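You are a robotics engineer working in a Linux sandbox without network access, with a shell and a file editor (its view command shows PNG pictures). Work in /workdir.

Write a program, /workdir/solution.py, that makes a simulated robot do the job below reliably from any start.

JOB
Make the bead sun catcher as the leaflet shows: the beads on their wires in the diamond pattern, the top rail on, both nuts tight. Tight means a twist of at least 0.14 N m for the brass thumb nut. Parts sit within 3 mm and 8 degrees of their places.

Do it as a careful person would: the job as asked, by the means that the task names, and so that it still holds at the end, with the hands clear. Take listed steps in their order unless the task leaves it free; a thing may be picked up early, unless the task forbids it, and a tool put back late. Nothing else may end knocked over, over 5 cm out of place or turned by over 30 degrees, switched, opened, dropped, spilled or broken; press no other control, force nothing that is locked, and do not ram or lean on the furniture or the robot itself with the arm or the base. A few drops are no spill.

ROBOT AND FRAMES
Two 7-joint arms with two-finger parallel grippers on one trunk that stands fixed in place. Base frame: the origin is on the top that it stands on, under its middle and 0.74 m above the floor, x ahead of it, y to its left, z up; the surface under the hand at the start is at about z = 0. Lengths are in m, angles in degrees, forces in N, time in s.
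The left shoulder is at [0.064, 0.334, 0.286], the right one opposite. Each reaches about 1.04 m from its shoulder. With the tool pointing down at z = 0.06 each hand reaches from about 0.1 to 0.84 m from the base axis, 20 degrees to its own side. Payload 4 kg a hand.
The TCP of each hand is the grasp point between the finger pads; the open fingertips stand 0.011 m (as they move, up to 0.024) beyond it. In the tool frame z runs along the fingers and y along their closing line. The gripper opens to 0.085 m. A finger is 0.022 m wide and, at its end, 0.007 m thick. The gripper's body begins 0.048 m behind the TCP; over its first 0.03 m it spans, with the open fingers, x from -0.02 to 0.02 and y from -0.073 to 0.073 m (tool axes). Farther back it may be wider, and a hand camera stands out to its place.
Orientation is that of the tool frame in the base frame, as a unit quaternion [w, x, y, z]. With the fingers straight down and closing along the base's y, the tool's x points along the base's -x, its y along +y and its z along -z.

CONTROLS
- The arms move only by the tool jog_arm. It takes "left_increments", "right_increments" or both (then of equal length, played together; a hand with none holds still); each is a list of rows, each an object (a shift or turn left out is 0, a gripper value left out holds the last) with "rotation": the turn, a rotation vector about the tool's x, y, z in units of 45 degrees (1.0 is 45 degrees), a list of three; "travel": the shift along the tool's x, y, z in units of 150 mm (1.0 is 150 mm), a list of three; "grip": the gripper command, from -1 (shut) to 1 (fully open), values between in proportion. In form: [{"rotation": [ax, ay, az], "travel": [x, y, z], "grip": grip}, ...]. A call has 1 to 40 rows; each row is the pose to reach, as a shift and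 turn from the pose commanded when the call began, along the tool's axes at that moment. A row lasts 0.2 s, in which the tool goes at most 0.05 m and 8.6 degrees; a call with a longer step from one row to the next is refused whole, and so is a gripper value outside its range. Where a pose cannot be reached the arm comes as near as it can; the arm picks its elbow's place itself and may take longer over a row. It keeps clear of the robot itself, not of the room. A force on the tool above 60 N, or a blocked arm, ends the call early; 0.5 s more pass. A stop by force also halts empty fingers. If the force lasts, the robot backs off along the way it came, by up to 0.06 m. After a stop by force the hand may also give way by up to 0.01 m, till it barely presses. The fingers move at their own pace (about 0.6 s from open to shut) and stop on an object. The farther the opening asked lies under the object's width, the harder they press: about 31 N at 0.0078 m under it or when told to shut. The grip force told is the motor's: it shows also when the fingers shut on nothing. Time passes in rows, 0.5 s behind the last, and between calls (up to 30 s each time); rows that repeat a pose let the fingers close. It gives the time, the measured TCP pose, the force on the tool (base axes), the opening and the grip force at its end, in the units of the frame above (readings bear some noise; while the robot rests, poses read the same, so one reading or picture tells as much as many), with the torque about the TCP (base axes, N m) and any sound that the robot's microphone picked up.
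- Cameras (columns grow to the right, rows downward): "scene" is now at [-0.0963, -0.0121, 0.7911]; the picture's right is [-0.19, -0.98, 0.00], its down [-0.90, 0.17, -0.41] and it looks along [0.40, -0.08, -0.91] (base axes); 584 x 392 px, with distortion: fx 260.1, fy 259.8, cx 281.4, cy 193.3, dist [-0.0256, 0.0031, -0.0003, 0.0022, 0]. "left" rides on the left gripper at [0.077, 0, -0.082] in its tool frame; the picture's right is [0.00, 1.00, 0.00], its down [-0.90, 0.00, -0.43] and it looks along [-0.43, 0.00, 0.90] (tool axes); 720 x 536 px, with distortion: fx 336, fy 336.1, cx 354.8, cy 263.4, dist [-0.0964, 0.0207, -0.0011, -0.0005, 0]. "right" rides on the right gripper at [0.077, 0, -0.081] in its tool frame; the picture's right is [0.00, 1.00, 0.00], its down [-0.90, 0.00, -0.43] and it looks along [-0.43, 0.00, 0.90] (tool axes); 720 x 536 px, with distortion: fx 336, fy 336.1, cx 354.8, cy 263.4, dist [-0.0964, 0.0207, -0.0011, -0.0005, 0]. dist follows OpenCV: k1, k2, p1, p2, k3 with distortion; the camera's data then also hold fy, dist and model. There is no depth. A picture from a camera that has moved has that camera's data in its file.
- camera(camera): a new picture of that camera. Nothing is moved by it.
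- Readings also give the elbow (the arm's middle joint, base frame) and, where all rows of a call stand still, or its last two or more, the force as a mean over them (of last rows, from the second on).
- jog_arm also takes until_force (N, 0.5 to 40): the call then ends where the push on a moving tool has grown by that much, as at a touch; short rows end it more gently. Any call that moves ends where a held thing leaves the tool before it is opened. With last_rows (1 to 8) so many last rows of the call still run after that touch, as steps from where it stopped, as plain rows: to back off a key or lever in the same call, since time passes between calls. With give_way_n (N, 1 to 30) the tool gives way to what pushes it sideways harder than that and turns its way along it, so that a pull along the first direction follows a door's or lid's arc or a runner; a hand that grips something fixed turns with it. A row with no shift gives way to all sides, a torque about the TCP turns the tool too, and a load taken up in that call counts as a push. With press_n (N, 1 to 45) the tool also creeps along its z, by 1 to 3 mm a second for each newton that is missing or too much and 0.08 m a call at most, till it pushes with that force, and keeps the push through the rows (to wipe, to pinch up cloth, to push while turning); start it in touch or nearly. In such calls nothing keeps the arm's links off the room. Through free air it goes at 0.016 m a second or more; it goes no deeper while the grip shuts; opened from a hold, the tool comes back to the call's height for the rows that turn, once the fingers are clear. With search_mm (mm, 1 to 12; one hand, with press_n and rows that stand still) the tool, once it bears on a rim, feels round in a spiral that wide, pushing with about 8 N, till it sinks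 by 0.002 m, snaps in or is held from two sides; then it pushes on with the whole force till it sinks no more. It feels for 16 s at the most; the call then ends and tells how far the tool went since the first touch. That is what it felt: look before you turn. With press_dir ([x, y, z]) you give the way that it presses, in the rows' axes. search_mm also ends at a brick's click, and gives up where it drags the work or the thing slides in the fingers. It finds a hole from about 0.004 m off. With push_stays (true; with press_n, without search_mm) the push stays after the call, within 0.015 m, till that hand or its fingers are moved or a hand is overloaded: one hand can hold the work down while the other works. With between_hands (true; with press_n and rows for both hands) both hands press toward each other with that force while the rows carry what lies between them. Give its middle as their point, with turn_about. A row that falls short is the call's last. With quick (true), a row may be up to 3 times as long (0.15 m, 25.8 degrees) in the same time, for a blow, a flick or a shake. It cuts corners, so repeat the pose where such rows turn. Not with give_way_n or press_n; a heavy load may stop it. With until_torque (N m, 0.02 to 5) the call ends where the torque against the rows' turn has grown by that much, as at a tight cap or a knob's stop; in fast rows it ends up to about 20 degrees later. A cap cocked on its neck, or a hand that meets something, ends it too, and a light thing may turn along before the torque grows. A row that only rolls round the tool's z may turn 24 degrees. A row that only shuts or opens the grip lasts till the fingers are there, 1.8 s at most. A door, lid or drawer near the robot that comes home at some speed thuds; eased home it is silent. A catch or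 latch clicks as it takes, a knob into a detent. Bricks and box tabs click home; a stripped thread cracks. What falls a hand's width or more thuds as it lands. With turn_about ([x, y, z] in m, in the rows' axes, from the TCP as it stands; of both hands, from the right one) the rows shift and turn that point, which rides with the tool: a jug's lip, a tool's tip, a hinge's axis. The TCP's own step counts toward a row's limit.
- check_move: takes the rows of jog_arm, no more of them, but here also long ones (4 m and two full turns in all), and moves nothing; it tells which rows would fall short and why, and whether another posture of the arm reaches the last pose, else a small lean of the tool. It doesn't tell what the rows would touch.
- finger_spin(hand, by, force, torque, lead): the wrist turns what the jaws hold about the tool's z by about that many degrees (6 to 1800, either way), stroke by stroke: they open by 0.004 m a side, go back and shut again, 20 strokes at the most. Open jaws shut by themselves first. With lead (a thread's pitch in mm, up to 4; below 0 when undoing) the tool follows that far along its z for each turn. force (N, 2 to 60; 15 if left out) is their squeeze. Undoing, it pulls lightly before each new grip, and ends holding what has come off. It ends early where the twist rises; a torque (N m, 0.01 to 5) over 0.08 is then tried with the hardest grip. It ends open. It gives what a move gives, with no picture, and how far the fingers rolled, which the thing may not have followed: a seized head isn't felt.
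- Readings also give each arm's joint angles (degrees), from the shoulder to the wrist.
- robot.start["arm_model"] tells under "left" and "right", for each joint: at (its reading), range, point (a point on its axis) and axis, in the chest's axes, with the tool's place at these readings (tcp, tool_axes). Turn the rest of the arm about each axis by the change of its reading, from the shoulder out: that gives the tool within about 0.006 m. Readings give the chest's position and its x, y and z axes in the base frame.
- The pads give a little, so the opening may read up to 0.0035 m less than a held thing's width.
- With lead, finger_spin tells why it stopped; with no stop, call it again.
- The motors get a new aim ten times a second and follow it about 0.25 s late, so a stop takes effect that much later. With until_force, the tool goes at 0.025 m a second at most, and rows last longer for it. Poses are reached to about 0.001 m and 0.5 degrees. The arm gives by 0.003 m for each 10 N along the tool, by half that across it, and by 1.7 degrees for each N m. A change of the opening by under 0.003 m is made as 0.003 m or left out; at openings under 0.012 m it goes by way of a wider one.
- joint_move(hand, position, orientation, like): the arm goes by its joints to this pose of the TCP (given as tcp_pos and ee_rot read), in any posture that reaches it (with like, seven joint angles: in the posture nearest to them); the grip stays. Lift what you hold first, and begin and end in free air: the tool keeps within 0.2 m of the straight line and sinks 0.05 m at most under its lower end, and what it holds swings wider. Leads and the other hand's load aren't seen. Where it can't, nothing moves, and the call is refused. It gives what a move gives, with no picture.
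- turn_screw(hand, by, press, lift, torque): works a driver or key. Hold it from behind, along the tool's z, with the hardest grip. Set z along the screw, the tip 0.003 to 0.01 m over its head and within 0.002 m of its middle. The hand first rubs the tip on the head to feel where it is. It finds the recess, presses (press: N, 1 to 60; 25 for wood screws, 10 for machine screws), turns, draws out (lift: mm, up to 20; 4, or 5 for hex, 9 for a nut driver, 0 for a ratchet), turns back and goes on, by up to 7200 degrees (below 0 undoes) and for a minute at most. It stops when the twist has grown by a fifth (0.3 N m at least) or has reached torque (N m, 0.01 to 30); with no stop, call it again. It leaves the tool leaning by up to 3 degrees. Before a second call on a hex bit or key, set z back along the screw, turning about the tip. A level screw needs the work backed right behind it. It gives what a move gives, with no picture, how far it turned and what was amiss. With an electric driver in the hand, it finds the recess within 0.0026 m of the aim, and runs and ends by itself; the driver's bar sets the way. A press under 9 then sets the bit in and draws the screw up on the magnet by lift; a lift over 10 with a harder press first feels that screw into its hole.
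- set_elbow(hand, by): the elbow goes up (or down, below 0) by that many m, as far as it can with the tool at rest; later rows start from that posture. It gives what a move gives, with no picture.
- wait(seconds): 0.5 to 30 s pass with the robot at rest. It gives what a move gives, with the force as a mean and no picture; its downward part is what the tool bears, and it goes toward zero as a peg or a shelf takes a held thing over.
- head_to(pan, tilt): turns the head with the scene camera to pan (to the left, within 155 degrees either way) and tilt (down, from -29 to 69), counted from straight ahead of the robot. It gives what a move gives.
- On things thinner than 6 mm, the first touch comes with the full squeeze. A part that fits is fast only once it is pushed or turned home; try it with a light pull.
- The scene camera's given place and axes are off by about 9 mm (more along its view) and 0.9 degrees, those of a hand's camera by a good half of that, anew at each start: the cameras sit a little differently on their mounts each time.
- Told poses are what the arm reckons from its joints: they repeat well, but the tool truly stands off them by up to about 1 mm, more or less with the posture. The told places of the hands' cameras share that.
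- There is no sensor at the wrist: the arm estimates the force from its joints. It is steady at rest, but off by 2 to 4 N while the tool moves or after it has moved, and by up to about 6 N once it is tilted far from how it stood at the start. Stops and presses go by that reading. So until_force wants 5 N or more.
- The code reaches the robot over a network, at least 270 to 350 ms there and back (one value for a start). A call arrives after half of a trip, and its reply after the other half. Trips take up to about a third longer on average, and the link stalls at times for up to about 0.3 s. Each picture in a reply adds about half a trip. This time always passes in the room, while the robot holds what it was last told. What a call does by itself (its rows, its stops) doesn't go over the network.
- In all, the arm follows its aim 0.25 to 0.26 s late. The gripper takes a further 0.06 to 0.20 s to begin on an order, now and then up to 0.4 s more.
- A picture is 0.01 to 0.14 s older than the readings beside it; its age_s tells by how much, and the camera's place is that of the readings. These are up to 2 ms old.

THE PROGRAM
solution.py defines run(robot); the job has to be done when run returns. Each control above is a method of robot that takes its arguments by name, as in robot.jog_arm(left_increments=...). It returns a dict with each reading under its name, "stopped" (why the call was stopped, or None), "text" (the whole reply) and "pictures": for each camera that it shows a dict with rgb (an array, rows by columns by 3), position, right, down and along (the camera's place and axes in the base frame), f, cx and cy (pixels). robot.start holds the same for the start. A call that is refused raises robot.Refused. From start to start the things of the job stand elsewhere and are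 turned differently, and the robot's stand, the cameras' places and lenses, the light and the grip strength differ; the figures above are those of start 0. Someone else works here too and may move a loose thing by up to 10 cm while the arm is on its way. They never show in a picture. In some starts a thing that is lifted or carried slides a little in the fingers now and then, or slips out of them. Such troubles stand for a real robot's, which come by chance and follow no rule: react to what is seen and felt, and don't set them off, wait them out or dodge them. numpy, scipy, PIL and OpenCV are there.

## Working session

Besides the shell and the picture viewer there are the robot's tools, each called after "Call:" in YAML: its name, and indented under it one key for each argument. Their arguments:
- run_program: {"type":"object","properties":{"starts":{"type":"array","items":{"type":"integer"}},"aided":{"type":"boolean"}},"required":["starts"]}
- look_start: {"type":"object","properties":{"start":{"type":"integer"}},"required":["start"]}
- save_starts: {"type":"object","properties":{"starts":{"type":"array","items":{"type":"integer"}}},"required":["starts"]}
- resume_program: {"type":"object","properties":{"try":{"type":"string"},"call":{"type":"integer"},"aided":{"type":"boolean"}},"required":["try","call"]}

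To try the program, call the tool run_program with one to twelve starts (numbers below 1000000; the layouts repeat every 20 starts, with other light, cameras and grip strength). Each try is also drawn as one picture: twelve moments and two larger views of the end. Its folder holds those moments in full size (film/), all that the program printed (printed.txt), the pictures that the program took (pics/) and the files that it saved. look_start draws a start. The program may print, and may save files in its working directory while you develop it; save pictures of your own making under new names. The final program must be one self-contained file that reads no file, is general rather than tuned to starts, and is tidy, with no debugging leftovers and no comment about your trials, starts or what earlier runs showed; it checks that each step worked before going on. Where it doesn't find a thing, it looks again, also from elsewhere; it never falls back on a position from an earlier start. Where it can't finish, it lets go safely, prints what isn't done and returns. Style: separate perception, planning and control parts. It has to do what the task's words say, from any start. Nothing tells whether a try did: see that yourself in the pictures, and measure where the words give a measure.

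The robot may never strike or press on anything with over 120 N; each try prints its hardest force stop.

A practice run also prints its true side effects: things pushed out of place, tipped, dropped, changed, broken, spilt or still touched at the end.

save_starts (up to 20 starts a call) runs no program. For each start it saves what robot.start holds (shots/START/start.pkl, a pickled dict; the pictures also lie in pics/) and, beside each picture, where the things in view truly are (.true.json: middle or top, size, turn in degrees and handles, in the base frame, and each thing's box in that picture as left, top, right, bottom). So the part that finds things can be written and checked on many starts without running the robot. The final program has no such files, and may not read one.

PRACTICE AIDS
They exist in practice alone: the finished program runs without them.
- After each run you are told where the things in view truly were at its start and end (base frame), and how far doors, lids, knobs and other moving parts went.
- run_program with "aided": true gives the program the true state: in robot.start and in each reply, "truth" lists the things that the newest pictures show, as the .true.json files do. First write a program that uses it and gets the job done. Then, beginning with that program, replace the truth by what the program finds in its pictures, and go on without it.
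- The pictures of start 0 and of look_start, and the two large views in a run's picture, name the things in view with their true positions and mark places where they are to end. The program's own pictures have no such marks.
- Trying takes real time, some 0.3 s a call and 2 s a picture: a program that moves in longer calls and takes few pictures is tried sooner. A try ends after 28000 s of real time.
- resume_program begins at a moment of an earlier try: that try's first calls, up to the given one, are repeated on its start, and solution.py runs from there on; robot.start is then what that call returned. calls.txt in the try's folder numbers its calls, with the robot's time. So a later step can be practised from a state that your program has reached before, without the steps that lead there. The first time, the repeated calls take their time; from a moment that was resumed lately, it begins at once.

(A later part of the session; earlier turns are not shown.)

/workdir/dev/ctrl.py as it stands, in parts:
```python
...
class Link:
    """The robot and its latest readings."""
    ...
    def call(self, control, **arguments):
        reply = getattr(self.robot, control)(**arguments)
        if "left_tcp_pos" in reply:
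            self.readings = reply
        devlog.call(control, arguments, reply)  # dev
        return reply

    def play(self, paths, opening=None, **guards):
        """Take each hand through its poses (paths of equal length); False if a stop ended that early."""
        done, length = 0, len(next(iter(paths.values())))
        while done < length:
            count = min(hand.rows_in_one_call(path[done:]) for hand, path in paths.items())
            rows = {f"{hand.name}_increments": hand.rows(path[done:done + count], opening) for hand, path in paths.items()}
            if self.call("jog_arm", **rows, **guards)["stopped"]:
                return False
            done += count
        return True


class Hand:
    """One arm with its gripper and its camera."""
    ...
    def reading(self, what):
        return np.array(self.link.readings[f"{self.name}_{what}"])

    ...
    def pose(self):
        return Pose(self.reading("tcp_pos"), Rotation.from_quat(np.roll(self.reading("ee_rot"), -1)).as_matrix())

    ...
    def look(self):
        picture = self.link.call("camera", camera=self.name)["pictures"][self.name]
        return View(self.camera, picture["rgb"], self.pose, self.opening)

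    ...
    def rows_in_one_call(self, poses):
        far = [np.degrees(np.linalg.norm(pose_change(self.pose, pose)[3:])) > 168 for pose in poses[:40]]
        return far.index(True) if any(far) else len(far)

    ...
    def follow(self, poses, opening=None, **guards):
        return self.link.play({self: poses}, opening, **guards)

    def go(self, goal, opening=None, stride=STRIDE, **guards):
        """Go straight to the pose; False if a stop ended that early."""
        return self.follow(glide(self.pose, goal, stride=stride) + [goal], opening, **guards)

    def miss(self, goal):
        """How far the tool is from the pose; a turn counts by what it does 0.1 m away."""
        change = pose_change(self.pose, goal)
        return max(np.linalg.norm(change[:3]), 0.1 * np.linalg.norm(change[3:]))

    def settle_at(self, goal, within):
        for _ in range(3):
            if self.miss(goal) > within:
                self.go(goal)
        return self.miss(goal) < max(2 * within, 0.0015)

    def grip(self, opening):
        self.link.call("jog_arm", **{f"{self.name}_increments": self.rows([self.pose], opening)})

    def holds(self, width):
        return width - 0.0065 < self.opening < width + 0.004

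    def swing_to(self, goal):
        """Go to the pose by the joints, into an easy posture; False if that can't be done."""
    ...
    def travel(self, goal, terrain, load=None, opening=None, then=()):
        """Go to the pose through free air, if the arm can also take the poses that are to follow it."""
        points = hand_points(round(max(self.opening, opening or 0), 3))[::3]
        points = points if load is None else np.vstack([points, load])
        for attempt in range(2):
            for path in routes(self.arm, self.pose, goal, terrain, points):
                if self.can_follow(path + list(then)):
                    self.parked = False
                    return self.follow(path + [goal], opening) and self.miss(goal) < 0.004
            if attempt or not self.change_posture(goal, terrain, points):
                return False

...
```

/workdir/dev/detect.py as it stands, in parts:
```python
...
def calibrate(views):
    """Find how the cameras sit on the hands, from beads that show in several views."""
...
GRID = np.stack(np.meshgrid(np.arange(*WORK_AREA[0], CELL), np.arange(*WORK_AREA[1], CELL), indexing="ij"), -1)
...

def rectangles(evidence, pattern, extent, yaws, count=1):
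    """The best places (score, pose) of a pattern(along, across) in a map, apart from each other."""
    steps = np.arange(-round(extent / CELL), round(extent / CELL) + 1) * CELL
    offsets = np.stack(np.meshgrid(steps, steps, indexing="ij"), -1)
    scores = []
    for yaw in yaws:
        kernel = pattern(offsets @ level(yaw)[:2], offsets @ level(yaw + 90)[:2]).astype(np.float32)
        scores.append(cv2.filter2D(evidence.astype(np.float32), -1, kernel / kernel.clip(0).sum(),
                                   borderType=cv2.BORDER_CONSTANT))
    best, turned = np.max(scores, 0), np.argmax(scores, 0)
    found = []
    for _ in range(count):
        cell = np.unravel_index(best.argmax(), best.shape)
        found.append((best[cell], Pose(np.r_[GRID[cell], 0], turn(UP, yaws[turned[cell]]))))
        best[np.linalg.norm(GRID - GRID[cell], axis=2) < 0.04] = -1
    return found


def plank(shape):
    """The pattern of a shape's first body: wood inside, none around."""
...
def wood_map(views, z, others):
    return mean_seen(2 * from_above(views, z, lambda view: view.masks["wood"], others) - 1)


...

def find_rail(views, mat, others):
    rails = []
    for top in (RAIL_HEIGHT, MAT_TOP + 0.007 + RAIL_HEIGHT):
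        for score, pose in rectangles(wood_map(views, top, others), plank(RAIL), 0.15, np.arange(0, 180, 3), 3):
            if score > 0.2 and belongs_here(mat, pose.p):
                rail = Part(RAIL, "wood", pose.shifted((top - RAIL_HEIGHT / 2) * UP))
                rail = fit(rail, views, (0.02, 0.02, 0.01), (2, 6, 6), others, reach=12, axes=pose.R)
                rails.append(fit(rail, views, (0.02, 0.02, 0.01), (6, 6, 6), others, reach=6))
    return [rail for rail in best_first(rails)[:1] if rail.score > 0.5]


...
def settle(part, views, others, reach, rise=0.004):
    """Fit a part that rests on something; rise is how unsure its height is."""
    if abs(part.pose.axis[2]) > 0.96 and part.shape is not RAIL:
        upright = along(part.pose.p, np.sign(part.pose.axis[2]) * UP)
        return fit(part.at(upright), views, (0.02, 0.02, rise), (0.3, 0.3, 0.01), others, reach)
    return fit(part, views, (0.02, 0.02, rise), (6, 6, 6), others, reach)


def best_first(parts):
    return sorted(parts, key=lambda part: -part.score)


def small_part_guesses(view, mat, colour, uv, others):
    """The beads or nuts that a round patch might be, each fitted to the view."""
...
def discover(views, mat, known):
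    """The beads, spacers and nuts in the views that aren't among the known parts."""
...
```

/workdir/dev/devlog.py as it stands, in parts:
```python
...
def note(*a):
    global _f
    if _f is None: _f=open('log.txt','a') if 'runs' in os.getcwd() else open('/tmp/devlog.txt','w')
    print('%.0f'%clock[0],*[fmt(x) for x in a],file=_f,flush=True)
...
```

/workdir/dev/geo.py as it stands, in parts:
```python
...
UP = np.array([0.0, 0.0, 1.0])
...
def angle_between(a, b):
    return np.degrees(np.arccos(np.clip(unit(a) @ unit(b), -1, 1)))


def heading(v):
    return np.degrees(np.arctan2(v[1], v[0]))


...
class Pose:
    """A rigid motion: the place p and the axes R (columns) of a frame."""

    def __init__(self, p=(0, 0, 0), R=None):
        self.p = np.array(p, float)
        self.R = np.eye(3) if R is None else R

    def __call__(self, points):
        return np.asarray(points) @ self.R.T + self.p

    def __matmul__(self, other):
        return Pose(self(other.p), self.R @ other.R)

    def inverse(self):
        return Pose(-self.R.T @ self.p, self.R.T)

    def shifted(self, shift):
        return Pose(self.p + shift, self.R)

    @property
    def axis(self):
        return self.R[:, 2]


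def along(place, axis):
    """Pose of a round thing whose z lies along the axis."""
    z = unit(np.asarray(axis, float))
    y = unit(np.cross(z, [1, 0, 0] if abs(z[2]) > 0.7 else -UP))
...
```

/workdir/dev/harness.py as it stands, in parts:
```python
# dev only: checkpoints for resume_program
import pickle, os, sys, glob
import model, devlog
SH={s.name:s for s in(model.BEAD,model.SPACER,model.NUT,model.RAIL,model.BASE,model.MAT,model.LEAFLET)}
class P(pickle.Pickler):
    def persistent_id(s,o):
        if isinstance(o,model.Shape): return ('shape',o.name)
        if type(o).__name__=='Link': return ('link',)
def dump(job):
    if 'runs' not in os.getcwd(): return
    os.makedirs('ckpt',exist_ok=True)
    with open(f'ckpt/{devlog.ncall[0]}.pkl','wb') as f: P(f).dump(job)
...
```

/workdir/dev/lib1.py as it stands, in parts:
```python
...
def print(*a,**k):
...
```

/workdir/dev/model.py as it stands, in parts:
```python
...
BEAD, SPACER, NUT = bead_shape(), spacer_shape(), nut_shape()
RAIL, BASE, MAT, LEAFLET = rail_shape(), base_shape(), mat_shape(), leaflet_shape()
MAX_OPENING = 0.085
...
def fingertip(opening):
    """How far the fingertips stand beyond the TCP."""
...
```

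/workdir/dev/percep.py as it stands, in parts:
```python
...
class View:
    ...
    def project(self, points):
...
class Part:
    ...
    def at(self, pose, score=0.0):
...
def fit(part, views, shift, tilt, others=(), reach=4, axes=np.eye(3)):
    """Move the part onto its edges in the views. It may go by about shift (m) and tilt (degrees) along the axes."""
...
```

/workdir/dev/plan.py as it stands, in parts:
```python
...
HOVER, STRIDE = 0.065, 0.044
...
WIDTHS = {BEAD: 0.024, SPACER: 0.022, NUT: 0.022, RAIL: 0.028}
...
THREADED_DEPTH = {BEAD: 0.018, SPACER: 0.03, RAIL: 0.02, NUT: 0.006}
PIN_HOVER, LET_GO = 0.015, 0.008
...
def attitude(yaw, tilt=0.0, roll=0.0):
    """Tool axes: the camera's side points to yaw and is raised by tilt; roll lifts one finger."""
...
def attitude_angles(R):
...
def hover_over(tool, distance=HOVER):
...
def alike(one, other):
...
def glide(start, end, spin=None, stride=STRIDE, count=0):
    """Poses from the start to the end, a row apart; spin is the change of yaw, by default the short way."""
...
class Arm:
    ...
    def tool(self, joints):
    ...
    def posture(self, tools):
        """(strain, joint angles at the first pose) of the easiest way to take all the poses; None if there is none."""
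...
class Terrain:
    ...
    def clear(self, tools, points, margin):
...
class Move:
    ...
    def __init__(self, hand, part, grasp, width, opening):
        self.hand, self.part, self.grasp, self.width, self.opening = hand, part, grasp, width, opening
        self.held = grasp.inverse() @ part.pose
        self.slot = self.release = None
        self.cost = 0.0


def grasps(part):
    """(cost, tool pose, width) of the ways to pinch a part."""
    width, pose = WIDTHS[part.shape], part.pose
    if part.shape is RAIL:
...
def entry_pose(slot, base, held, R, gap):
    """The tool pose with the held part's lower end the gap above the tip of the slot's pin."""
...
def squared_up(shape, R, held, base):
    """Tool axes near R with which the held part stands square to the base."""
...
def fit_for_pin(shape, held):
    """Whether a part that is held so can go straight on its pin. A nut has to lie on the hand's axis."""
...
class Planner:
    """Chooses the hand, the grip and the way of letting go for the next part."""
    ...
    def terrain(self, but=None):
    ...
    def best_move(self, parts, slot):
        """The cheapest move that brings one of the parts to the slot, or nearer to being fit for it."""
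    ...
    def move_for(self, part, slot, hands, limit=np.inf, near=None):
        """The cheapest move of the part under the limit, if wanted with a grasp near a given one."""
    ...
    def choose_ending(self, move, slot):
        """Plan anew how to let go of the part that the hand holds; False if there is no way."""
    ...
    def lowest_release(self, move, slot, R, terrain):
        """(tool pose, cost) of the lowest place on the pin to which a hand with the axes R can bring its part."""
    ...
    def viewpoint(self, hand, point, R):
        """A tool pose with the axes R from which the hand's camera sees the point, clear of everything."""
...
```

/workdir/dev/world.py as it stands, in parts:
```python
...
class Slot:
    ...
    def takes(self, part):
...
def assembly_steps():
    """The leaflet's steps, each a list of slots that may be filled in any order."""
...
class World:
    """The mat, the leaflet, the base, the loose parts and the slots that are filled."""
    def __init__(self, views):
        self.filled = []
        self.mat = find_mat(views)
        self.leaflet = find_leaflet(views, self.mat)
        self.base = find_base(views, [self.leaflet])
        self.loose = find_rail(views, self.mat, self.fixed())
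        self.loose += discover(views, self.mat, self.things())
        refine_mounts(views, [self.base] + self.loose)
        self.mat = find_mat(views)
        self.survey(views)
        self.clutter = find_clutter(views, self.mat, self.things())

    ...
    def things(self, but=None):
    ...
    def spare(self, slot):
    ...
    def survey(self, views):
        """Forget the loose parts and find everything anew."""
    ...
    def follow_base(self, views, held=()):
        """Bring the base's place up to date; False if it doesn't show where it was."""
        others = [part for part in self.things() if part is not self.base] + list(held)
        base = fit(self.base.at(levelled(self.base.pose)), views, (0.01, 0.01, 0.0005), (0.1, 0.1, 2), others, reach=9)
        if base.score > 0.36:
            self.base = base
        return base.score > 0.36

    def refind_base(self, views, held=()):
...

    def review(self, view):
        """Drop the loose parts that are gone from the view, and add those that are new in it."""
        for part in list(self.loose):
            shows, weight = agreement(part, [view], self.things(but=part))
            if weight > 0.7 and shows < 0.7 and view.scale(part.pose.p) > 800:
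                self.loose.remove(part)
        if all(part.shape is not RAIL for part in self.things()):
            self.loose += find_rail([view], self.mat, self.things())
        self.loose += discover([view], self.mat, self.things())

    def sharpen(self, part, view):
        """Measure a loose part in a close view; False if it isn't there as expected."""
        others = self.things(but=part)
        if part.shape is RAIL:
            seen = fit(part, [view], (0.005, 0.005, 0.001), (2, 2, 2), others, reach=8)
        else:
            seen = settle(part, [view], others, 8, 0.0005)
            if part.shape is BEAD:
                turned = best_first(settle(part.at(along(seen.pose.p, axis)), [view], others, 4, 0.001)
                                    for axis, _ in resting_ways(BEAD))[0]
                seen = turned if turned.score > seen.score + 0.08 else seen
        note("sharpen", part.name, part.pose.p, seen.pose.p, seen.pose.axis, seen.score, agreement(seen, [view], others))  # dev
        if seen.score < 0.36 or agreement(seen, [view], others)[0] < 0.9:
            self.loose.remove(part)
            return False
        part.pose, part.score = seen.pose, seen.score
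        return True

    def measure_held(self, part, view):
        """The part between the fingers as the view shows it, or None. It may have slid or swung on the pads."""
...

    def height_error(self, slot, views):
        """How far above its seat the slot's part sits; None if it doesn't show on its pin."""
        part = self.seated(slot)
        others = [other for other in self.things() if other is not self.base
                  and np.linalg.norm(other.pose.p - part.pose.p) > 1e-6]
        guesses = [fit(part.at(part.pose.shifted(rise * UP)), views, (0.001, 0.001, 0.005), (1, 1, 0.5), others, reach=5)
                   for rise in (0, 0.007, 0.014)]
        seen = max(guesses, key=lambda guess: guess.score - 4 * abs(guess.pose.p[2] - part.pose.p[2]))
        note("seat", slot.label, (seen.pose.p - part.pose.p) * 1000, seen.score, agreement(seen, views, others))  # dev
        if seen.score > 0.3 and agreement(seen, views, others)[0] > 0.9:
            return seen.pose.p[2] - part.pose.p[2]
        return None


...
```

```bash
cd /workdir; python - <<'EOF'
def sub(p,a,b,n=1):
    s=open(p).read(); assert a in s,(p,a[:60]); open(p,'w').write(s.replace(a,b,n))
G='/workdir/dev/geo.py'; P='/workdir/dev/plan.py'; W='/workdir/dev/world.py'; C='/workdir/dev/ctrl.py'; D='/workdir/dev/detect.py'
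sub(C,'''            count = min(hand.rows_in_one_call(path[done:]) for hand, path in paths.items())
''','''            if done and any(hand.miss(path[done - 1]) > 0.0015 * 3 for hand, path in paths.items()):
                return False
            count = min(hand.rows_in_one_call(path[done:]) for hand, path in paths.items())
''')
sub(C,"0.0015 * 3","0.002")
sub(C,'''    def settle_at(self, goal, within):
        for _ in range(3):
            if self.miss(goal) > within:
                self.go(goal)
        return self.miss(goal) < max(2 * within, 0.0015)
''','''    def settle_at(self, goal, within):
        for _ in range(2):
            if self.miss(goal) > within:
                self.go(goal)
        return self.miss(goal) < 0.0025

    def rise(self, height, opening=None):
        self.go(self.pose.shifted(height * UP), opening, stride=0.025)
''')
sub(C,'''    def holds(self, width):
        return width - 0.0065 < self.opening < width + 0.004
''','''    @property
    def gripping(self):
        return self.opening > 0.004 and self.reading("gripper_force") > 4

    def spin(self, degrees, **options):
        """Turn what is between the fingers clockwise; True if the twist rose to the torque asked for."""
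        return "rose" in (self.link.call("finger_spin", hand=self.name, by=degrees, **options)["stopped"] or "")
''')
sub(C,'''                    return self.follow(path + [goal], opening) and self.miss(goal) < 0.004
''','''                    return self.follow(path + [goal], opening) and self.miss(goal) < 0.005
''')
sub(W,'''        self.filled = []
''','''        self.filled, self.loose = [], []
''')
sub(W,'''        if base.score > 0.36:
            self.base = base
        return base.score > 0.36
''','''        there = base.score > 0.36 and not slid_away(base, views, others)
        note("base", (base.pose.p - self.base.pose.p) * 1000, heading(base.pose.R[:, 0]) - heading(self.base.pose.R[:, 0]), base.score, there)  # dev
        if there:
            self.base = base
        return there
''')
sub(D,'''def find_rail(views, mat, others):''','''def slid_away(base, views, others):
    """Whether the base's wood shows better at another place than where it is believed to be."""
    evidence, yaws = wood_map(views, base.pose.p[2], others), [heading(base.pose.R[:, 0])]
    (best, pose), = rectangles(evidence, plank(BASE), 0.16, yaws)
    here = rectangles(evidence, plank(BASE), 0.16, yaws, within=np.linalg.norm(GRID - base.pose.p[:2], axis=2) < 0.012)[0][0]
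    note("slid", best, here, (pose.p - base.pose.p)[:2] * 1000)  # dev
    return best > here + 0.06


def find_rail(views, mat, others):''')
sub(D,"def rectangles(evidence, pattern, extent, yaws, count=1):","def rectangles(evidence, pattern, extent, yaws, count=1, within=True):")
sub(D,"best, turned = np.max(scores, 0), np.argmax(scores, 0)","best, turned = np.where(within, np.max(scores, 0), -1), np.argmax(scores, 0)")
s=open(W).read(); a=s.index('        else:\n            seen = settle(part'); b=s.index('        note("sharpen"')
s=s[:a]+'''        else:
            seen = settle(part, [view], others, 8, 0.0005)
            if part.shape is not SPACER and seen.score > 0.25 and (part.tone == "gold" or abs(seen.pose.axis[2]) < 0.96 or seen.score < 0.5):
                colour = "yellow" if part.shape is NUT else part.colour
                guesses = best_first(small_part_guesses(view, self.mat, colour, view.project(seen.pose.p), others))
                guesses = best_first(settle(guess, [view], others, 4, 0.0005) for guess in guesses[:4])
                seen = guesses[0] if guesses and guesses[0].score > seen.score + 0.05 else seen
'''+s[b:]
s=s.replace("        part.pose, part.score = seen.pose, seen.score\n","        part.shape, part.colour, part.pose, part.score = seen.shape, seen.colour, seen.pose, seen.score\n")
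s=s.replace('''        for part in list(self.loose):
            shows''','''        for part in [part for part in self.loose if part is not but]:
            shows''').replace("def review(self, view):","def review(self, view, but=None):")
s=s.replace('''                self.loose.remove(part)
        if all(part.shape is not RAIL for part in self.things()):
            self.loose += find_rail([view], self.mat, self.things())
        self.loose += discover([view], self.mat, self.things())
''','''                note("gone", part.name, part.pose.p, shows, weight)  # dev
                self.loose.remove(part)
        known = len(self.loose)  # dev
        if all(part.shape is not RAIL for part in self.things()):
            self.loose += find_rail([view], self.mat, self.things())
        self.loose += discover([view], self.mat, self.things())
        for part in self.loose[known:]: note("new", part.name, part.pose.p, part.pose.axis, part.score)  # dev
''')
open(W,'w').write(s)
EOF
cat > dev/job.py <<'EOF'
from ctrl import *  # dev
import harness  # dev

# ======================================================================================
# The job
# ======================================================================================

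# where the hands look from: x, y (to the hand's own side), z, yaw (inward), tilt
SURVEYS = (((0.36, 0.35, 0.22, 90, 0), (0.40, 0.20, 0.24, 0, 0), (0.30, 0.15, 0.21, 0, -15),
            (0.33, 0.20, 0.22, 90, 15), (0.32, 0.15, 0.22, 180, 0)),
           ((0.40, 0.40, 0.19, 45, 0), (0.40, 0.27, 0.19, -20, 0), (0.41, 0.14, 0.20, -10, -10),
            (0.27, 0.14, 0.19, 10, 0), (0.33, 0.24, 0.19, 100, 20), (0.40, 0.22, 0.20, 150, -15)))
# sideways tries, in the tool's axes, when a part doesn't find its pin
NUDGES = ((0, 0, 0), (0, 0, 0), (0.0018, 0, 0), (-0.0018, 0, 0), (0, 0.0018, 0), (0, -0.0018, 0))
SEATED_TWIST, TIGHT_TWIST, FIRM_TWIST, THREAD_PITCH = 0.07, 0.17, 0.22, 1.25


class Job:
    def __init__(self, robot):
        self.link = Link(robot)
        self.hands = [Hand(self.link, name) for name in ("left", "right")]
        self.steps = assembly_steps()
        self.world = self.planner = None
        self.tight = []

    # ---- looking around

    def mirrored(self, x, y, z, yaw, tilt):
        return {hand: Pose([x, hand.arm.side * y, z], attitude(-hand.arm.side * yaw, tilt)) for hand in self.hands}

    def together(self, goals):
        count = max(len(glide(hand.pose, goal)) for hand, goal in goals.items())
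        self.link.play({hand: glide(hand.pose, goal, count=count) + [goal] for hand, goal in goals.items()}, MAX_OPENING)

    def tour(self, stations):
        views = []
        for station in stations:
            self.together(self.mirrored(*station))
            views += [hand.look() for hand in self.hands]
        return views

    def first_look(self):
        self.together(self.mirrored(0.42, 0.22, 0.3, 180, 0))
        for hand in self.hands:
            hand.swing_to(hand.arm.staging)
        views = self.tour(SURVEYS[0])
        calibrate(views)
        self.world = World(views)
        self.planner = Planner(self.world, self.hands)
        note("world", self.world.base.pose.p, self.world.base.score, [sum(p.shape is k for p in self.world.loose) for k in (BEAD, SPACER, NUT, RAIL)])  # dev
        for p in self.world.loose: note("   ", p.name, p.pose.p, p.pose.axis[2], p.score)  # dev

    def look_again(self, stations):
        for hand, goal in sorted(self.mirrored(*stations[0]).items(), key=lambda item: item[0].parked):
            hand.travel(goal, self.planner.terrain())
        self.world.survey(self.tour(stations))
        self.planner.failed.clear()
        note("survey", [sum(p.shape is k for p in self.world.loose) for k in (BEAD, SPACER, NUT, RAIL)])  # dev

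    def look_over(self, hand, point):
        """Look down on a place from high enough to see what lies around it."""
        for yaw in hand.arm.side * np.array([-90, -45, -135, 0]):
            goal = Pose([np.clip(point[0], 0.25, 0.42), point[1], 0.19], attitude(yaw))
            if hand.arm.posture([goal]) and hand.travel(goal, self.planner.terrain()):
                break
        return hand.look()

    def find_base_again(self, hand, move=None):
        """Look for a base that isn't where it was, from higher up."""
        for offset in (0, 0.07, -0.07):
            hand.go(Pose([*hand.pose.p[:2], max(hand.pose.p[2], 0.24)], hand.pose.R))
            hand.go(Pose([0.34, self.world.base.pose.p[1] + offset, 0.27], attitude(attitude_angles(hand.pose.R)[0])))
            if self.world.refind_base([hand.look()], [move.carried()] if move else []):
                return

    def make_way(self, hand):
        for other in self.hands:
            if other is not hand and not other.parked:
                other.parked = other.travel(other.arm.parking, self.planner.terrain())

    # ---- taking a part up

    def approach(self, move):
        """Go over the move's part and measure it from there; False if it isn't there or can't be reached."""
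        hand, hover = move.hand, hover_over(move.grasp)
        self.make_way(hand)
        if not hand.travel(hover, self.planner.terrain(), opening=move.opening, then=glide(hover, move.grasp)):
            self.planner.failed.append((hand, move.grasp))
            return False
        view = hand.look()
        there = self.world.sharpen(move.part, view)
        self.world.review(view, but=move.part)
        return there

    def pick(self, move):
        """Take up the move's part from where the hand hovers; False if the fingers don't get it."""
        hand, hover = move.hand, hover_over(move.grasp)
        hand.go(hover_over(move.grasp, 0.04), move.opening)
        if hand.go(move.grasp, until_force=8) and hand.settle_at(move.grasp, 0.0013):
            hand.grip(0)
            if -0.0065 < hand.opening - move.width < 0.004:
                move.held = hand.pose.inverse() @ move.part.pose
                move.held.p[1] = 0
                self.world.loose.remove(move.part)
                hand.go(hover, stride=0.02)
                return True
            hand.grip(move.opening)
        note("PICK FAILED", hand.miss(move.grasp))  # dev
        hand.go(hover, stride=0.02)
        return False

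    # ---- letting go of it

    def carry(self, move, hover):
        if move.hand.travel(hover, self.planner.terrain(), move.held(move.part.shape.skin), then=glide(hover, move.release)):
            return True
        if move.hand.gripping:
            self.planner.failed.append((move.hand, move.release))
        return False

    def aim(self, move):
        """Measure the held part and the base in one view and correct the move; False if it has to be planned anew."""
        hand, world, planned = move.hand, self.world, move.release
        view = hand.look()
        seen = world.measure_held(move.carried(), view)
        note("held", seen and ((hand.pose.inverse()(seen.pose.p) - move.held.p) * 1000, angle_between(seen.pose.axis, move.carried().pose.axis), seen.score))  # dev
        if seen:
            move.held = hand.pose.inverse() @ seen.pose
        if not world.follow_base([view], [move.carried()]):
            self.find_base_again(hand, move)
            return False
        R = squared_up(move.part.shape, planned.R, move.held, world.base.pose)
        lowest = self.planner.lowest_release(move, move.slot, R, self.planner.terrain())
        if not (lowest and fit_for_pin(move.part.shape, move.held) and alike(planned, lowest[0])):
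            return False
        move.release = lowest[0]
        return True

    def lower_on_pin(self, move, nudge):
        """Lower the held part over its pin, feeling for a touch; False if it didn't go on."""
        hand = move.hand
        shift = move.release.R @ nudge * [1, 1, 0]
        entry = entry_pose(move.slot, self.world.base.pose, move.held, move.release.R, 0.004).shifted(shift)
        release = move.release.shifted(shift)
        hand.go(entry)
        hand.settle_at(entry, 0.0009)
        inside = entry.shifted(-min(0.01, entry.p[2] - release.p[2]) * UP)
        hand.follow(glide(hand.pose, inside, stride=0.0018) + glide(inside, release, stride=0.02), until_force=6)
        sunk = entry.p[2] - hand.pose.p[2] - 0.004
        note("lowered", sunk, hand.pose.p[2] - release.p[2])  # dev
        if move.part.shape is NUT:
            return sunk > 0.0015
        return sunk > THREADED_DEPTH[move.part.shape] - 0.004

    def put_on_pin(self, move):
        hand, slot = move.hand, move.slot
        aside = 0.03 * move.release.R[:, 1] * (slot.shape is RAIL)
        hover = entry_pose(slot, self.world.base.pose, move.held, move.release.R, PIN_HOVER).shifted(aside)
        if not self.carry(move, hover):
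            return
        for nudge in NUDGES:
            if not (hand.gripping and self.aim(move)):
                return
            if self.lower_on_pin(move, nudge) and hand.gripping:
                break
            hand.rise(hover.p[2] - hand.pose.p[2])
            hand.go(hover)
        else:
            self.planner.failed.append((hand, move.release))
            return
        if slot.shape is NUT:
            self.screw_down(hand, slot)
        else:
            hand.grip(move.width + LET_GO)
        self.check_seat(hand, slot, hover.p[2])

    def check_seat(self, hand, slot, height):
        """Draw the hand back and see whether the slot's part sits in its place."""
        hand.rise(max(height - hand.pose.p[2], 0.02))
        for attempt in range(2):
            if attempt:
                view = self.look_over(hand, self.world.seated(slot).pose.p)
            else:
                goal = self.planner.viewpoint(hand, self.world.seated(slot).pose.p, hand.pose.R)
                if abs(hand.pose.axis[2]) < 0.9:
                    hand.travel(goal, self.planner.terrain())
                view = hand.look()
            self.world.follow_base([view], [self.world.seated(slot)])
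            error = self.world.height_error(slot, [view])
            if error is not None and abs(error) < 0.007:
                self.world.filled.append(slot)
                return
        note("NOT SEATED", slot.label)  # dev
        self.world.review(view)

    def put_down(self, move):
        hand, part = move.hand, move.part
        if not self.carry(move, move.release.shifted(HOVER * UP)):
            return
        seen = self.world.measure_held(move.carried(), hand.look())
        if seen:
            held, move.held = move.held, hand.pose.inverse() @ seen.pose
            note("held", (move.held.p - held.p) * 1000, angle_between(held.axis, move.held.axis), seen.score)  # dev
            if angle_between(held.axis, move.held.axis) > 8 or np.linalg.norm(held.p - move.held.p) > 0.004:
                return
        hand.go(move.release.shifted(0.012 * UP))
        hand.go(move.release, stride=0.002, until_force=6)
        part.pose = move.carried().pose
        hand.grip(move.width + 0.012)
        hand.rise(HOVER)
        if abs(hand.pose.axis[2]) < 0.9:
            hand.travel(self.planner.viewpoint(hand, part.pose.p, hand.pose.R), self.planner.terrain())
        view = hand.look()
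        self.world.loose.append(part)
        self.world.sharpen(part, view)
        self.world.review(view, but=part)

    def put_back(self, move):
        hand = move.hand
        hand.travel(hover_over(move.grasp), self.planner.terrain(), move.held(move.part.shape.skin))
        hand.go(move.grasp, until_force=6)
        hand.grip(move.opening)
        hand.go(hover_over(move.grasp), stride=0.02)
        self.world.review(hand.look())
        self.planner.failed.append((hand, move.grasp))

    def screw_down(self, hand, slot):
        """Spin the nut down its post and tighten it."""
        for _ in range(8):
            seated = hand.spin(1080, torque=SEATED_TWIST, lead=THREAD_PITCH)
            height = self.regrip_nut(hand, slot)
            note("spun", seated, height)  # dev
            if height is None or seated and height < 0.002:
                break
        if height is not None and any(hand.spin(200, torque=TIGHT_TWIST, force=60) for _ in range(3)):
            self.tight.append(slot)
        hand.spin(120, torque=FIRM_TWIST, force=60)

    def regrip_nut(self, hand, slot):
        """Centre the open fingers on the nut. Gives how far it still is above its seat, or None if it isn't there."""
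        view = hand.look()
        nut = self.world.nut_on_post(slot, view)
        if not nut:
            return None
        height = nut.pose.p[2] - self.world.seated(slot).pose.p[2]
        tips = nut.pose.p[2] - np.clip(height, 0, 0.003) - 0.004
        goal = Pose([*nut.pose.p[:2], tips + fingertip(WIDTHS[NUT])], attitude(attitude_angles(hand.pose.R)[0]))
        hand.go(goal)
        return height

    # ---- the leaflet's steps

    def carry_out(self, move, slot):
        """Take the move's part to its slot, or to the mat if it has to be gripped anew."""
        hand, part = move.hand, move.part
        note("MOVE", slot and slot.label, hand.name, part.pose.p, attitude_angles(move.grasp.R), attitude_angles(move.release.R), bool(move.slot), move.cost)  # dev
        if not self.approach(move) or slot and not slot.takes(part):
            return
        move = self.planner.move_for(part, slot, [hand], near=move.grasp)
        if not (move and self.pick(move)):
            return
        for attempt in range(8):
            if not hand.gripping or attempt and not self.planner.choose_ending(move, slot if attempt < 5 else None):
                break
            if attempt: note("REPLAN", attitude_angles(move.release.R), bool(move.slot))  # dev
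            (self.put_on_pin if move.slot else self.put_down)(move)
        if hand.gripping:
            self.put_back(move)
        elif hand.opening < 0.01:
            note("LOST", hand.pose.p)  # dev
            self.world.review(self.look_over(hand, hand.pose.p))

    def do_step(self, slots):
        """Fill the slots of one step; False if that can't be done."""
        surveys = itertools.cycle(SURVEYS[::-1])
        searches = 0
        for _ in range(8 + 4 * len(slots)):
            harness.dump(self)  # dev
            waiting = [slot for slot in slots if slot not in self.world.filled]
            if not waiting:
                return True
            moves = ((self.planner.best_move(self.world.spare(slot), slot), slot) for slot in waiting)
            move, slot = next((option for option in moves if option[0]), (None, None))
            if move:
                self.carry_out(move, slot)
            elif searches < 3:
                searches += 1
                self.look_again(next(surveys))
            else:
                break
        return all(slot in self.world.filled for slot in slots)

    def work(self):
        if not self.world:  # dev
          self.first_look()  # dev
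        for step in self.steps:
            if not self.do_step(step):
                break
        self.make_way(None)
        missing = [slot.label for step in self.steps for slot in step if slot not in self.world.filled]
        loose = [slot.label for slot in self.steps[-1] if slot not in self.tight]
        print("missing", missing, "loose", loose)
EOF
python - <<'EOF'
def sub(p,a,b,n=1):
    s=open(p).read(); assert a in s,(p,a[:60]); open(p,'w').write(s.replace(a,b,n))
P='/workdir/dev/plan.py'; W='/workdir/dev/world.py'
sub(P,'''        self.cost = 0.0
''','''        self.cost = 0.0

    def carried(self):
        """The part, where the hand is believed to hold it now."""
        return self.part.at(self.hand.pose @ self.held)
''')
sub(W,'''    def height_error(self, slot, views):''','''    def nut_on_post(self, slot, view):
        """The nut on the slot's post, at whatever height, or None."""
        nut = self.seated(slot)
        self.follow_base([view], [nut])
        nut = self.seated(slot)
        seen = best_first(fit(nut.at(nut.pose.shifted(rise * UP)), [view], (0.0004, 0.0004, 0.005), (1, 1, 0.1), reach=6)
                          for rise in (0, 0.003, 0.006, 0.009))[0]
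        note("nut", (seen.pose.p - nut.pose.p) * 1000, seen.score, view.tool.inverse()(seen.pose.p) * 1000)  # dev
        return seen if seen.score > 0.3 else None

    def height_error(self, slot, views):''')
EOF
cat > solution.py <<'EOF'
import sys; sys.path.insert(0,'/workdir/dev')
from job import *
def run(robot):
    Job(robot).work()
EOF
python -c "import solution"
```

```text
(no output)
```

Call:
run_program:
  starts: [0,4,3,7]

```text
start 0: the program ran to its end; ended at 1152 s after 400 calls; force stops 0; side effects: none; picture: runs/015_start0/film.png
truly, at the start (base frame, m): sun catcher base middle [0.305, -0.087, 0.068], turned 88.0 degrees; blue resin bead middle [0.145, -0.051, 0.021], turned 98.0 degrees; white resin bead middle [0.261, 0.281, 0.011], turned 89.0 degrees; red resin bead middle [0.29, -0.349, 0.021], turned 58.0 degrees; white resin bead middle [0.247, 0.217, 0.021], turned 135.0 degrees; blue resin bead middle [0.176, 0.137, 0.021], turned -26.0 degrees; red resin bead middle [0.393, 0.279, 0.011], turned -29.0 degrees; yellow resin bead middle [0.396, -0.212, 0.021], turned 139.0 degrees; red resin bead middle [0.093, 0.196, 0.011], turned -52.0 degrees; white resin bead middle [0.336, -0.247, 0.021], turned 70.0 degrees; blue resin bead middle [0.246, 0.117, 0.021], turned 102.0 degrees; white resin bead middle [0.234, -0.273, 0.021], turned -11.0 degrees; red resin bead middle [0.381, 0.162, 0.021], turned 23.0 degrees; white resin bead middle [0.412, -0.404, 0.011], turned -96.0 degrees; blue resin bead middle [0.345, 0.258, 0.021], turned 105.0 degrees; pale top rail middle [0.088, -0.012, 0.006], turned 89.0 degrees
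truly, at the end (base frame, m): sun catcher base middle [0.304, -0.084, 0.068], turned 85.0 degrees; blue resin bead middle [0.299, -0.142, 0.045], turned 67.0 degrees; red resin bead middle [0.305, -0.084, 0.045], turned 105.0 degrees; white resin bead middle [0.31, -0.027, 0.067], turned 119.0 degrees; red resin bead middle [0.307, -0.055, 0.067], turned -102.0 degrees; white resin bead middle [0.301, -0.114, 0.045], turned 81.0 degrees; blue resin bead middle [0.309, -0.027, 0.045], turned 88.0 degrees; white resin bead middle [0.3, -0.142, 0.067], turned 30.0 degrees; red resin bead middle [0.302, -0.113, 0.067], turned 39.0 degrees; white resin bead middle [0.306, -0.056, 0.045], turned -46.0 degrees; pale top rail middle [0.304, -0.085, 0.108], turned 85.0 degrees; dark side post middle [0.296, -0.183, 0.068], turned -36.0 degrees; dark side post middle [0.313, 0.014, 0.068], turned 168.0 degrees; brass thumb nut middle [0.313, 0.013, 0.122], turned -108.0 degrees; brass thumb nut middle [0.295, -0.182, 0.122], turned 47.0 degrees; swift knob middle [0.29, 0.517, 0.017], turned -90.0 degrees
missing [] loose []

start 4: the program ran to its end; ended at 1126 s after 404 calls; force stops 0; side effects: none; picture: runs/015_start4/film.png
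truly, at the start (base frame, m): sun catcher base middle [0.35, 0.007, 0.068], turned -90.0 degrees; blue resin bead middle [0.165, -0.108, 0.011], turned 54.0 degrees; white resin bead middle [0.487, 0.287, 0.012], turned 100.0 degrees; red resin bead middle [0.287, -0.217, 0.021], turned -90.0 degrees; white resin bead middle [0.399, 0.337, 0.012], turned -3.0 degrees; blue resin bead middle [0.169, 0.315, 0.012], turned 92.0 degrees; white resin bead middle [0.144, -0.211, 0.011], turned -149.0 degrees; red resin bead middle [0.483, 0.221, 0.011], turned 93.0 degrees; yellow resin bead middle [0.354, -0.257, 0.021], turned -17.0 degrees; red resin bead middle [0.382, 0.208, 0.021], turned 10.0 degrees; white resin bead middle [0.512, -0.088, 0.011], turned 84.0 degrees; blue resin bead middle [0.297, 0.178, 0.021], turned 28.0 degrees; white resin bead middle [0.144, -0.276, 0.011], turned -64.0 degrees; red resin bead middle [0.194, 0.266, 0.021], turned 6.0 degrees; white resin bead middle [0.315, -0.316, 0.011], turned 137.0 degrees; blue resin bead middle [0.432, 0.157, 0.021], turned 102.0 degrees
truly, at the end (base frame, m): sun catcher base middle [0.351, 0.005, 0.068], turned -90.0 degrees; red resin bead middle [0.351, -0.023, 0.067], turned -94.0 degrees; white resin bead middle [0.352, 0.034, 0.045], turned -133.0 degrees; yellow resin bead middle [0.351, 0.005, 0.067], turned 4.0 degrees; red resin bead middle [0.351, 0.005, 0.045], turned -5.0 degrees; white resin bead middle [0.351, -0.023, 0.045], turned 150.0 degrees; blue resin bead middle [0.352, 0.063, 0.045], turned 35.0 degrees; white resin bead middle [0.351, 0.063, 0.067], turned -171.0 degrees; red resin bead middle [0.352, 0.034, 0.067], turned -13.0 degrees; white resin bead middle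 [0.351, -0.053, 0.067], turned 122.0 degrees; blue resin bead middle [0.351, -0.052, 0.045], turned 93.0 degrees; pale top rail middle [0.351, 0.005, 0.108], turned -90.0 degrees; dark side post middle [0.352, 0.103, 0.068], turned 92.0 degrees; dark side post middle [0.351, -0.092, 0.068], turned -5.0 degrees; brass thumb nut middle [0.351, 0.103, 0.122], turned 108.0 degrees; brass thumb nut middle [0.351, -0.093, 0.122], turned -63.0 degrees
missing [] loose []

start 3: the program ran to its end; ended at 1353 s after 519 calls; force stops 0; side effects: none; picture: runs/015_start3/film.png
truly, at the start (base frame, m): sun catcher base middle [0.35, 0.007, 0.068], turned -90.0 degrees; blue resin bead middle [0.225, -0.345, 0.011], turned -88.0 degrees; white resin bead middle [0.243, 0.226, 0.021], turned 85.0 degrees; red resin bead middle [0.36, -0.302, 0.021], turned 124.0 degrees; white resin bead middle [0.326, 0.236, 0.021], turned 134.0 degrees; blue resin bead middle [0.289, 0.189, 0.021], turned 92.0 degrees; white resin bead middle [0.285, -0.086, 0.021], turned -55.0 degrees; red resin bead middle [0.176, 0.248, 0.011], turned -59.0 degrees; yellow resin bead middle [0.414, 0.032, 0.021], turned -63.0 degrees; red resin bead middle [0.462, 0.177, 0.021], turned 100.0 degrees; white resin bead middle [0.449, -0.128, 0.021], turned -19.0 degrees; blue resin bead middle [0.418, 0.21, 0.021], turned -71.0 degrees; white resin bead middle [0.141, -0.265, 0.011], turned -76.0 degrees; red resin bead middle [0.158, 0.158, 0.012], turned 160.0 degrees; white resin bead middle [0.311, -0.284, 0.021], turned 17.0 degrees; blue resin bead middle [0.33, 0.159, 0.021], turned 84.0 degrees
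truly, at the end (base frame, m): sun catcher base middle [0.351, 0.007, 0.068], turned -93.0 degrees; red resin bead middle [0.35, -0.022, 0.067], turned 134.0 degrees; white resin bead middle [0.35, -0.022, 0.045], turned 127.0 degrees; white resin bead middle [0.348, -0.051, 0.067], turned -3.0 degrees; red resin bead middle [0.352, 0.035, 0.067], turned 29.0 degrees; yellow resin bead middle [0.352, 0.006, 0.067], turned -111.0 degrees; red resin bead middle [0.351, 0.006, 0.045], turned 91.0 degrees; white resin bead middle [0.353, 0.036, 0.045], turned -29.0 degrees; blue resin bead middle [0.349, -0.051, 0.045], turned -86.0 degrees; white resin bead middle [0.354, 0.064, 0.067], turned 30.0 degrees; blue resin bead middle [0.354, 0.064, 0.045], turned 85.0 degrees; pale top rail middle [0.351, 0.006, 0.108], turned -93.0 degrees; dark side post middle [0.346, -0.091, 0.068], turned 160.0 degrees; dark side post middle [0.356, 0.104, 0.068], turned -3.0 degrees; brass thumb nut middle [0.356, 0.104, 0.122], turned 170.0 degrees; brass thumb nut middle [0.347, -0.091, 0.122], turned -143.0 degrees
missing [] loose []

start 7: the program ran to its end; ended at 1137 s after 418 calls; force stops 0; side effects: none; picture: runs/015_start7/film.png
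truly, at the start (base frame, m): sun catcher base middle [0.35, 0.007, 0.068], turned -90.0 degrees; blue resin bead middle [0.175, -0.288, 0.011], turned 71.0 degrees; white resin bead middle [0.237, 0.123, 0.021], turned 47.0 degrees; red resin bead middle [0.291, -0.326, 0.012], turned -174.0 degrees; white resin bead middle [0.323, 0.244, 0.021], turned 21.0 degrees; blue resin bead middle [0.463, 0.305, 0.021], turned 35.0 degrees; white resin bead middle [0.214, -0.207, 0.021], turned -162.0 degrees; red resin bead middle [0.175, 0.132, 0.011], turned -105.0 degrees; yellow resin bead middle [0.423, 0.052, 0.021], turned -76.0 degrees; red resin bead middle [0.417, 0.275, 0.021], turned -130.0 degrees; white resin bead middle [0.361, -0.234, 0.021], turned 89.0 degrees; blue resin bead middle [0.461, 0.201, 0.021], turned -178.0 degrees; white resin bead middle [0.235, -0.354, 0.011], turned 80.0 degrees; red resin bead middle [0.255, 0.273, 0.021], turned -50.0 degrees; white resin bead middle [0.373, -0.321, 0.011], turned 152.0 degrees; blue resin bead middle [0.178, 0.189, 0.011], turned 163.0 degrees
truly, at the end (base frame, m): sun catcher base middle [0.349, 0.01, 0.068], turned -92.0 degrees; blue resin bead middle [0.348, -0.048, 0.089], turned 115.0 degrees; white resin bead middle [0.35, 0.039, 0.045], turned 96.0 degrees; red resin bead middle [0.35, 0.011, 0.089], turned 175.0 degrees; white resin bead middle [0.348, -0.019, 0.045], turned 33.0 degrees; blue resin bead middle [0.347, -0.049, 0.045], turned -5.0 degrees; white resin bead middle [0.35, 0.039, 0.089], turned -163.0 degrees; red resin bead middle [0.348, -0.019, 0.067], turned 179.0 degrees; yellow resin bead middle [0.349, 0.011, 0.067], turned -44.0 degrees; red resin bead middle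 [0.35, 0.01, 0.045], turned -178.0 degrees; white resin bead middle [0.352, 0.067, 0.067], turned 115.0 degrees; blue resin bead middle [0.352, 0.068, 0.045], turned 149.0 degrees; white resin bead middle [0.348, -0.02, 0.089], turned 163.0 degrees; red resin bead middle [0.35, 0.039, 0.067], turned 22.0 degrees; white resin bead middle [0.348, -0.048, 0.067], turned 180.0 degrees; blue resin bead middle [0.352, 0.067, 0.089], turned -124.0 degrees
missing [] loose []
```

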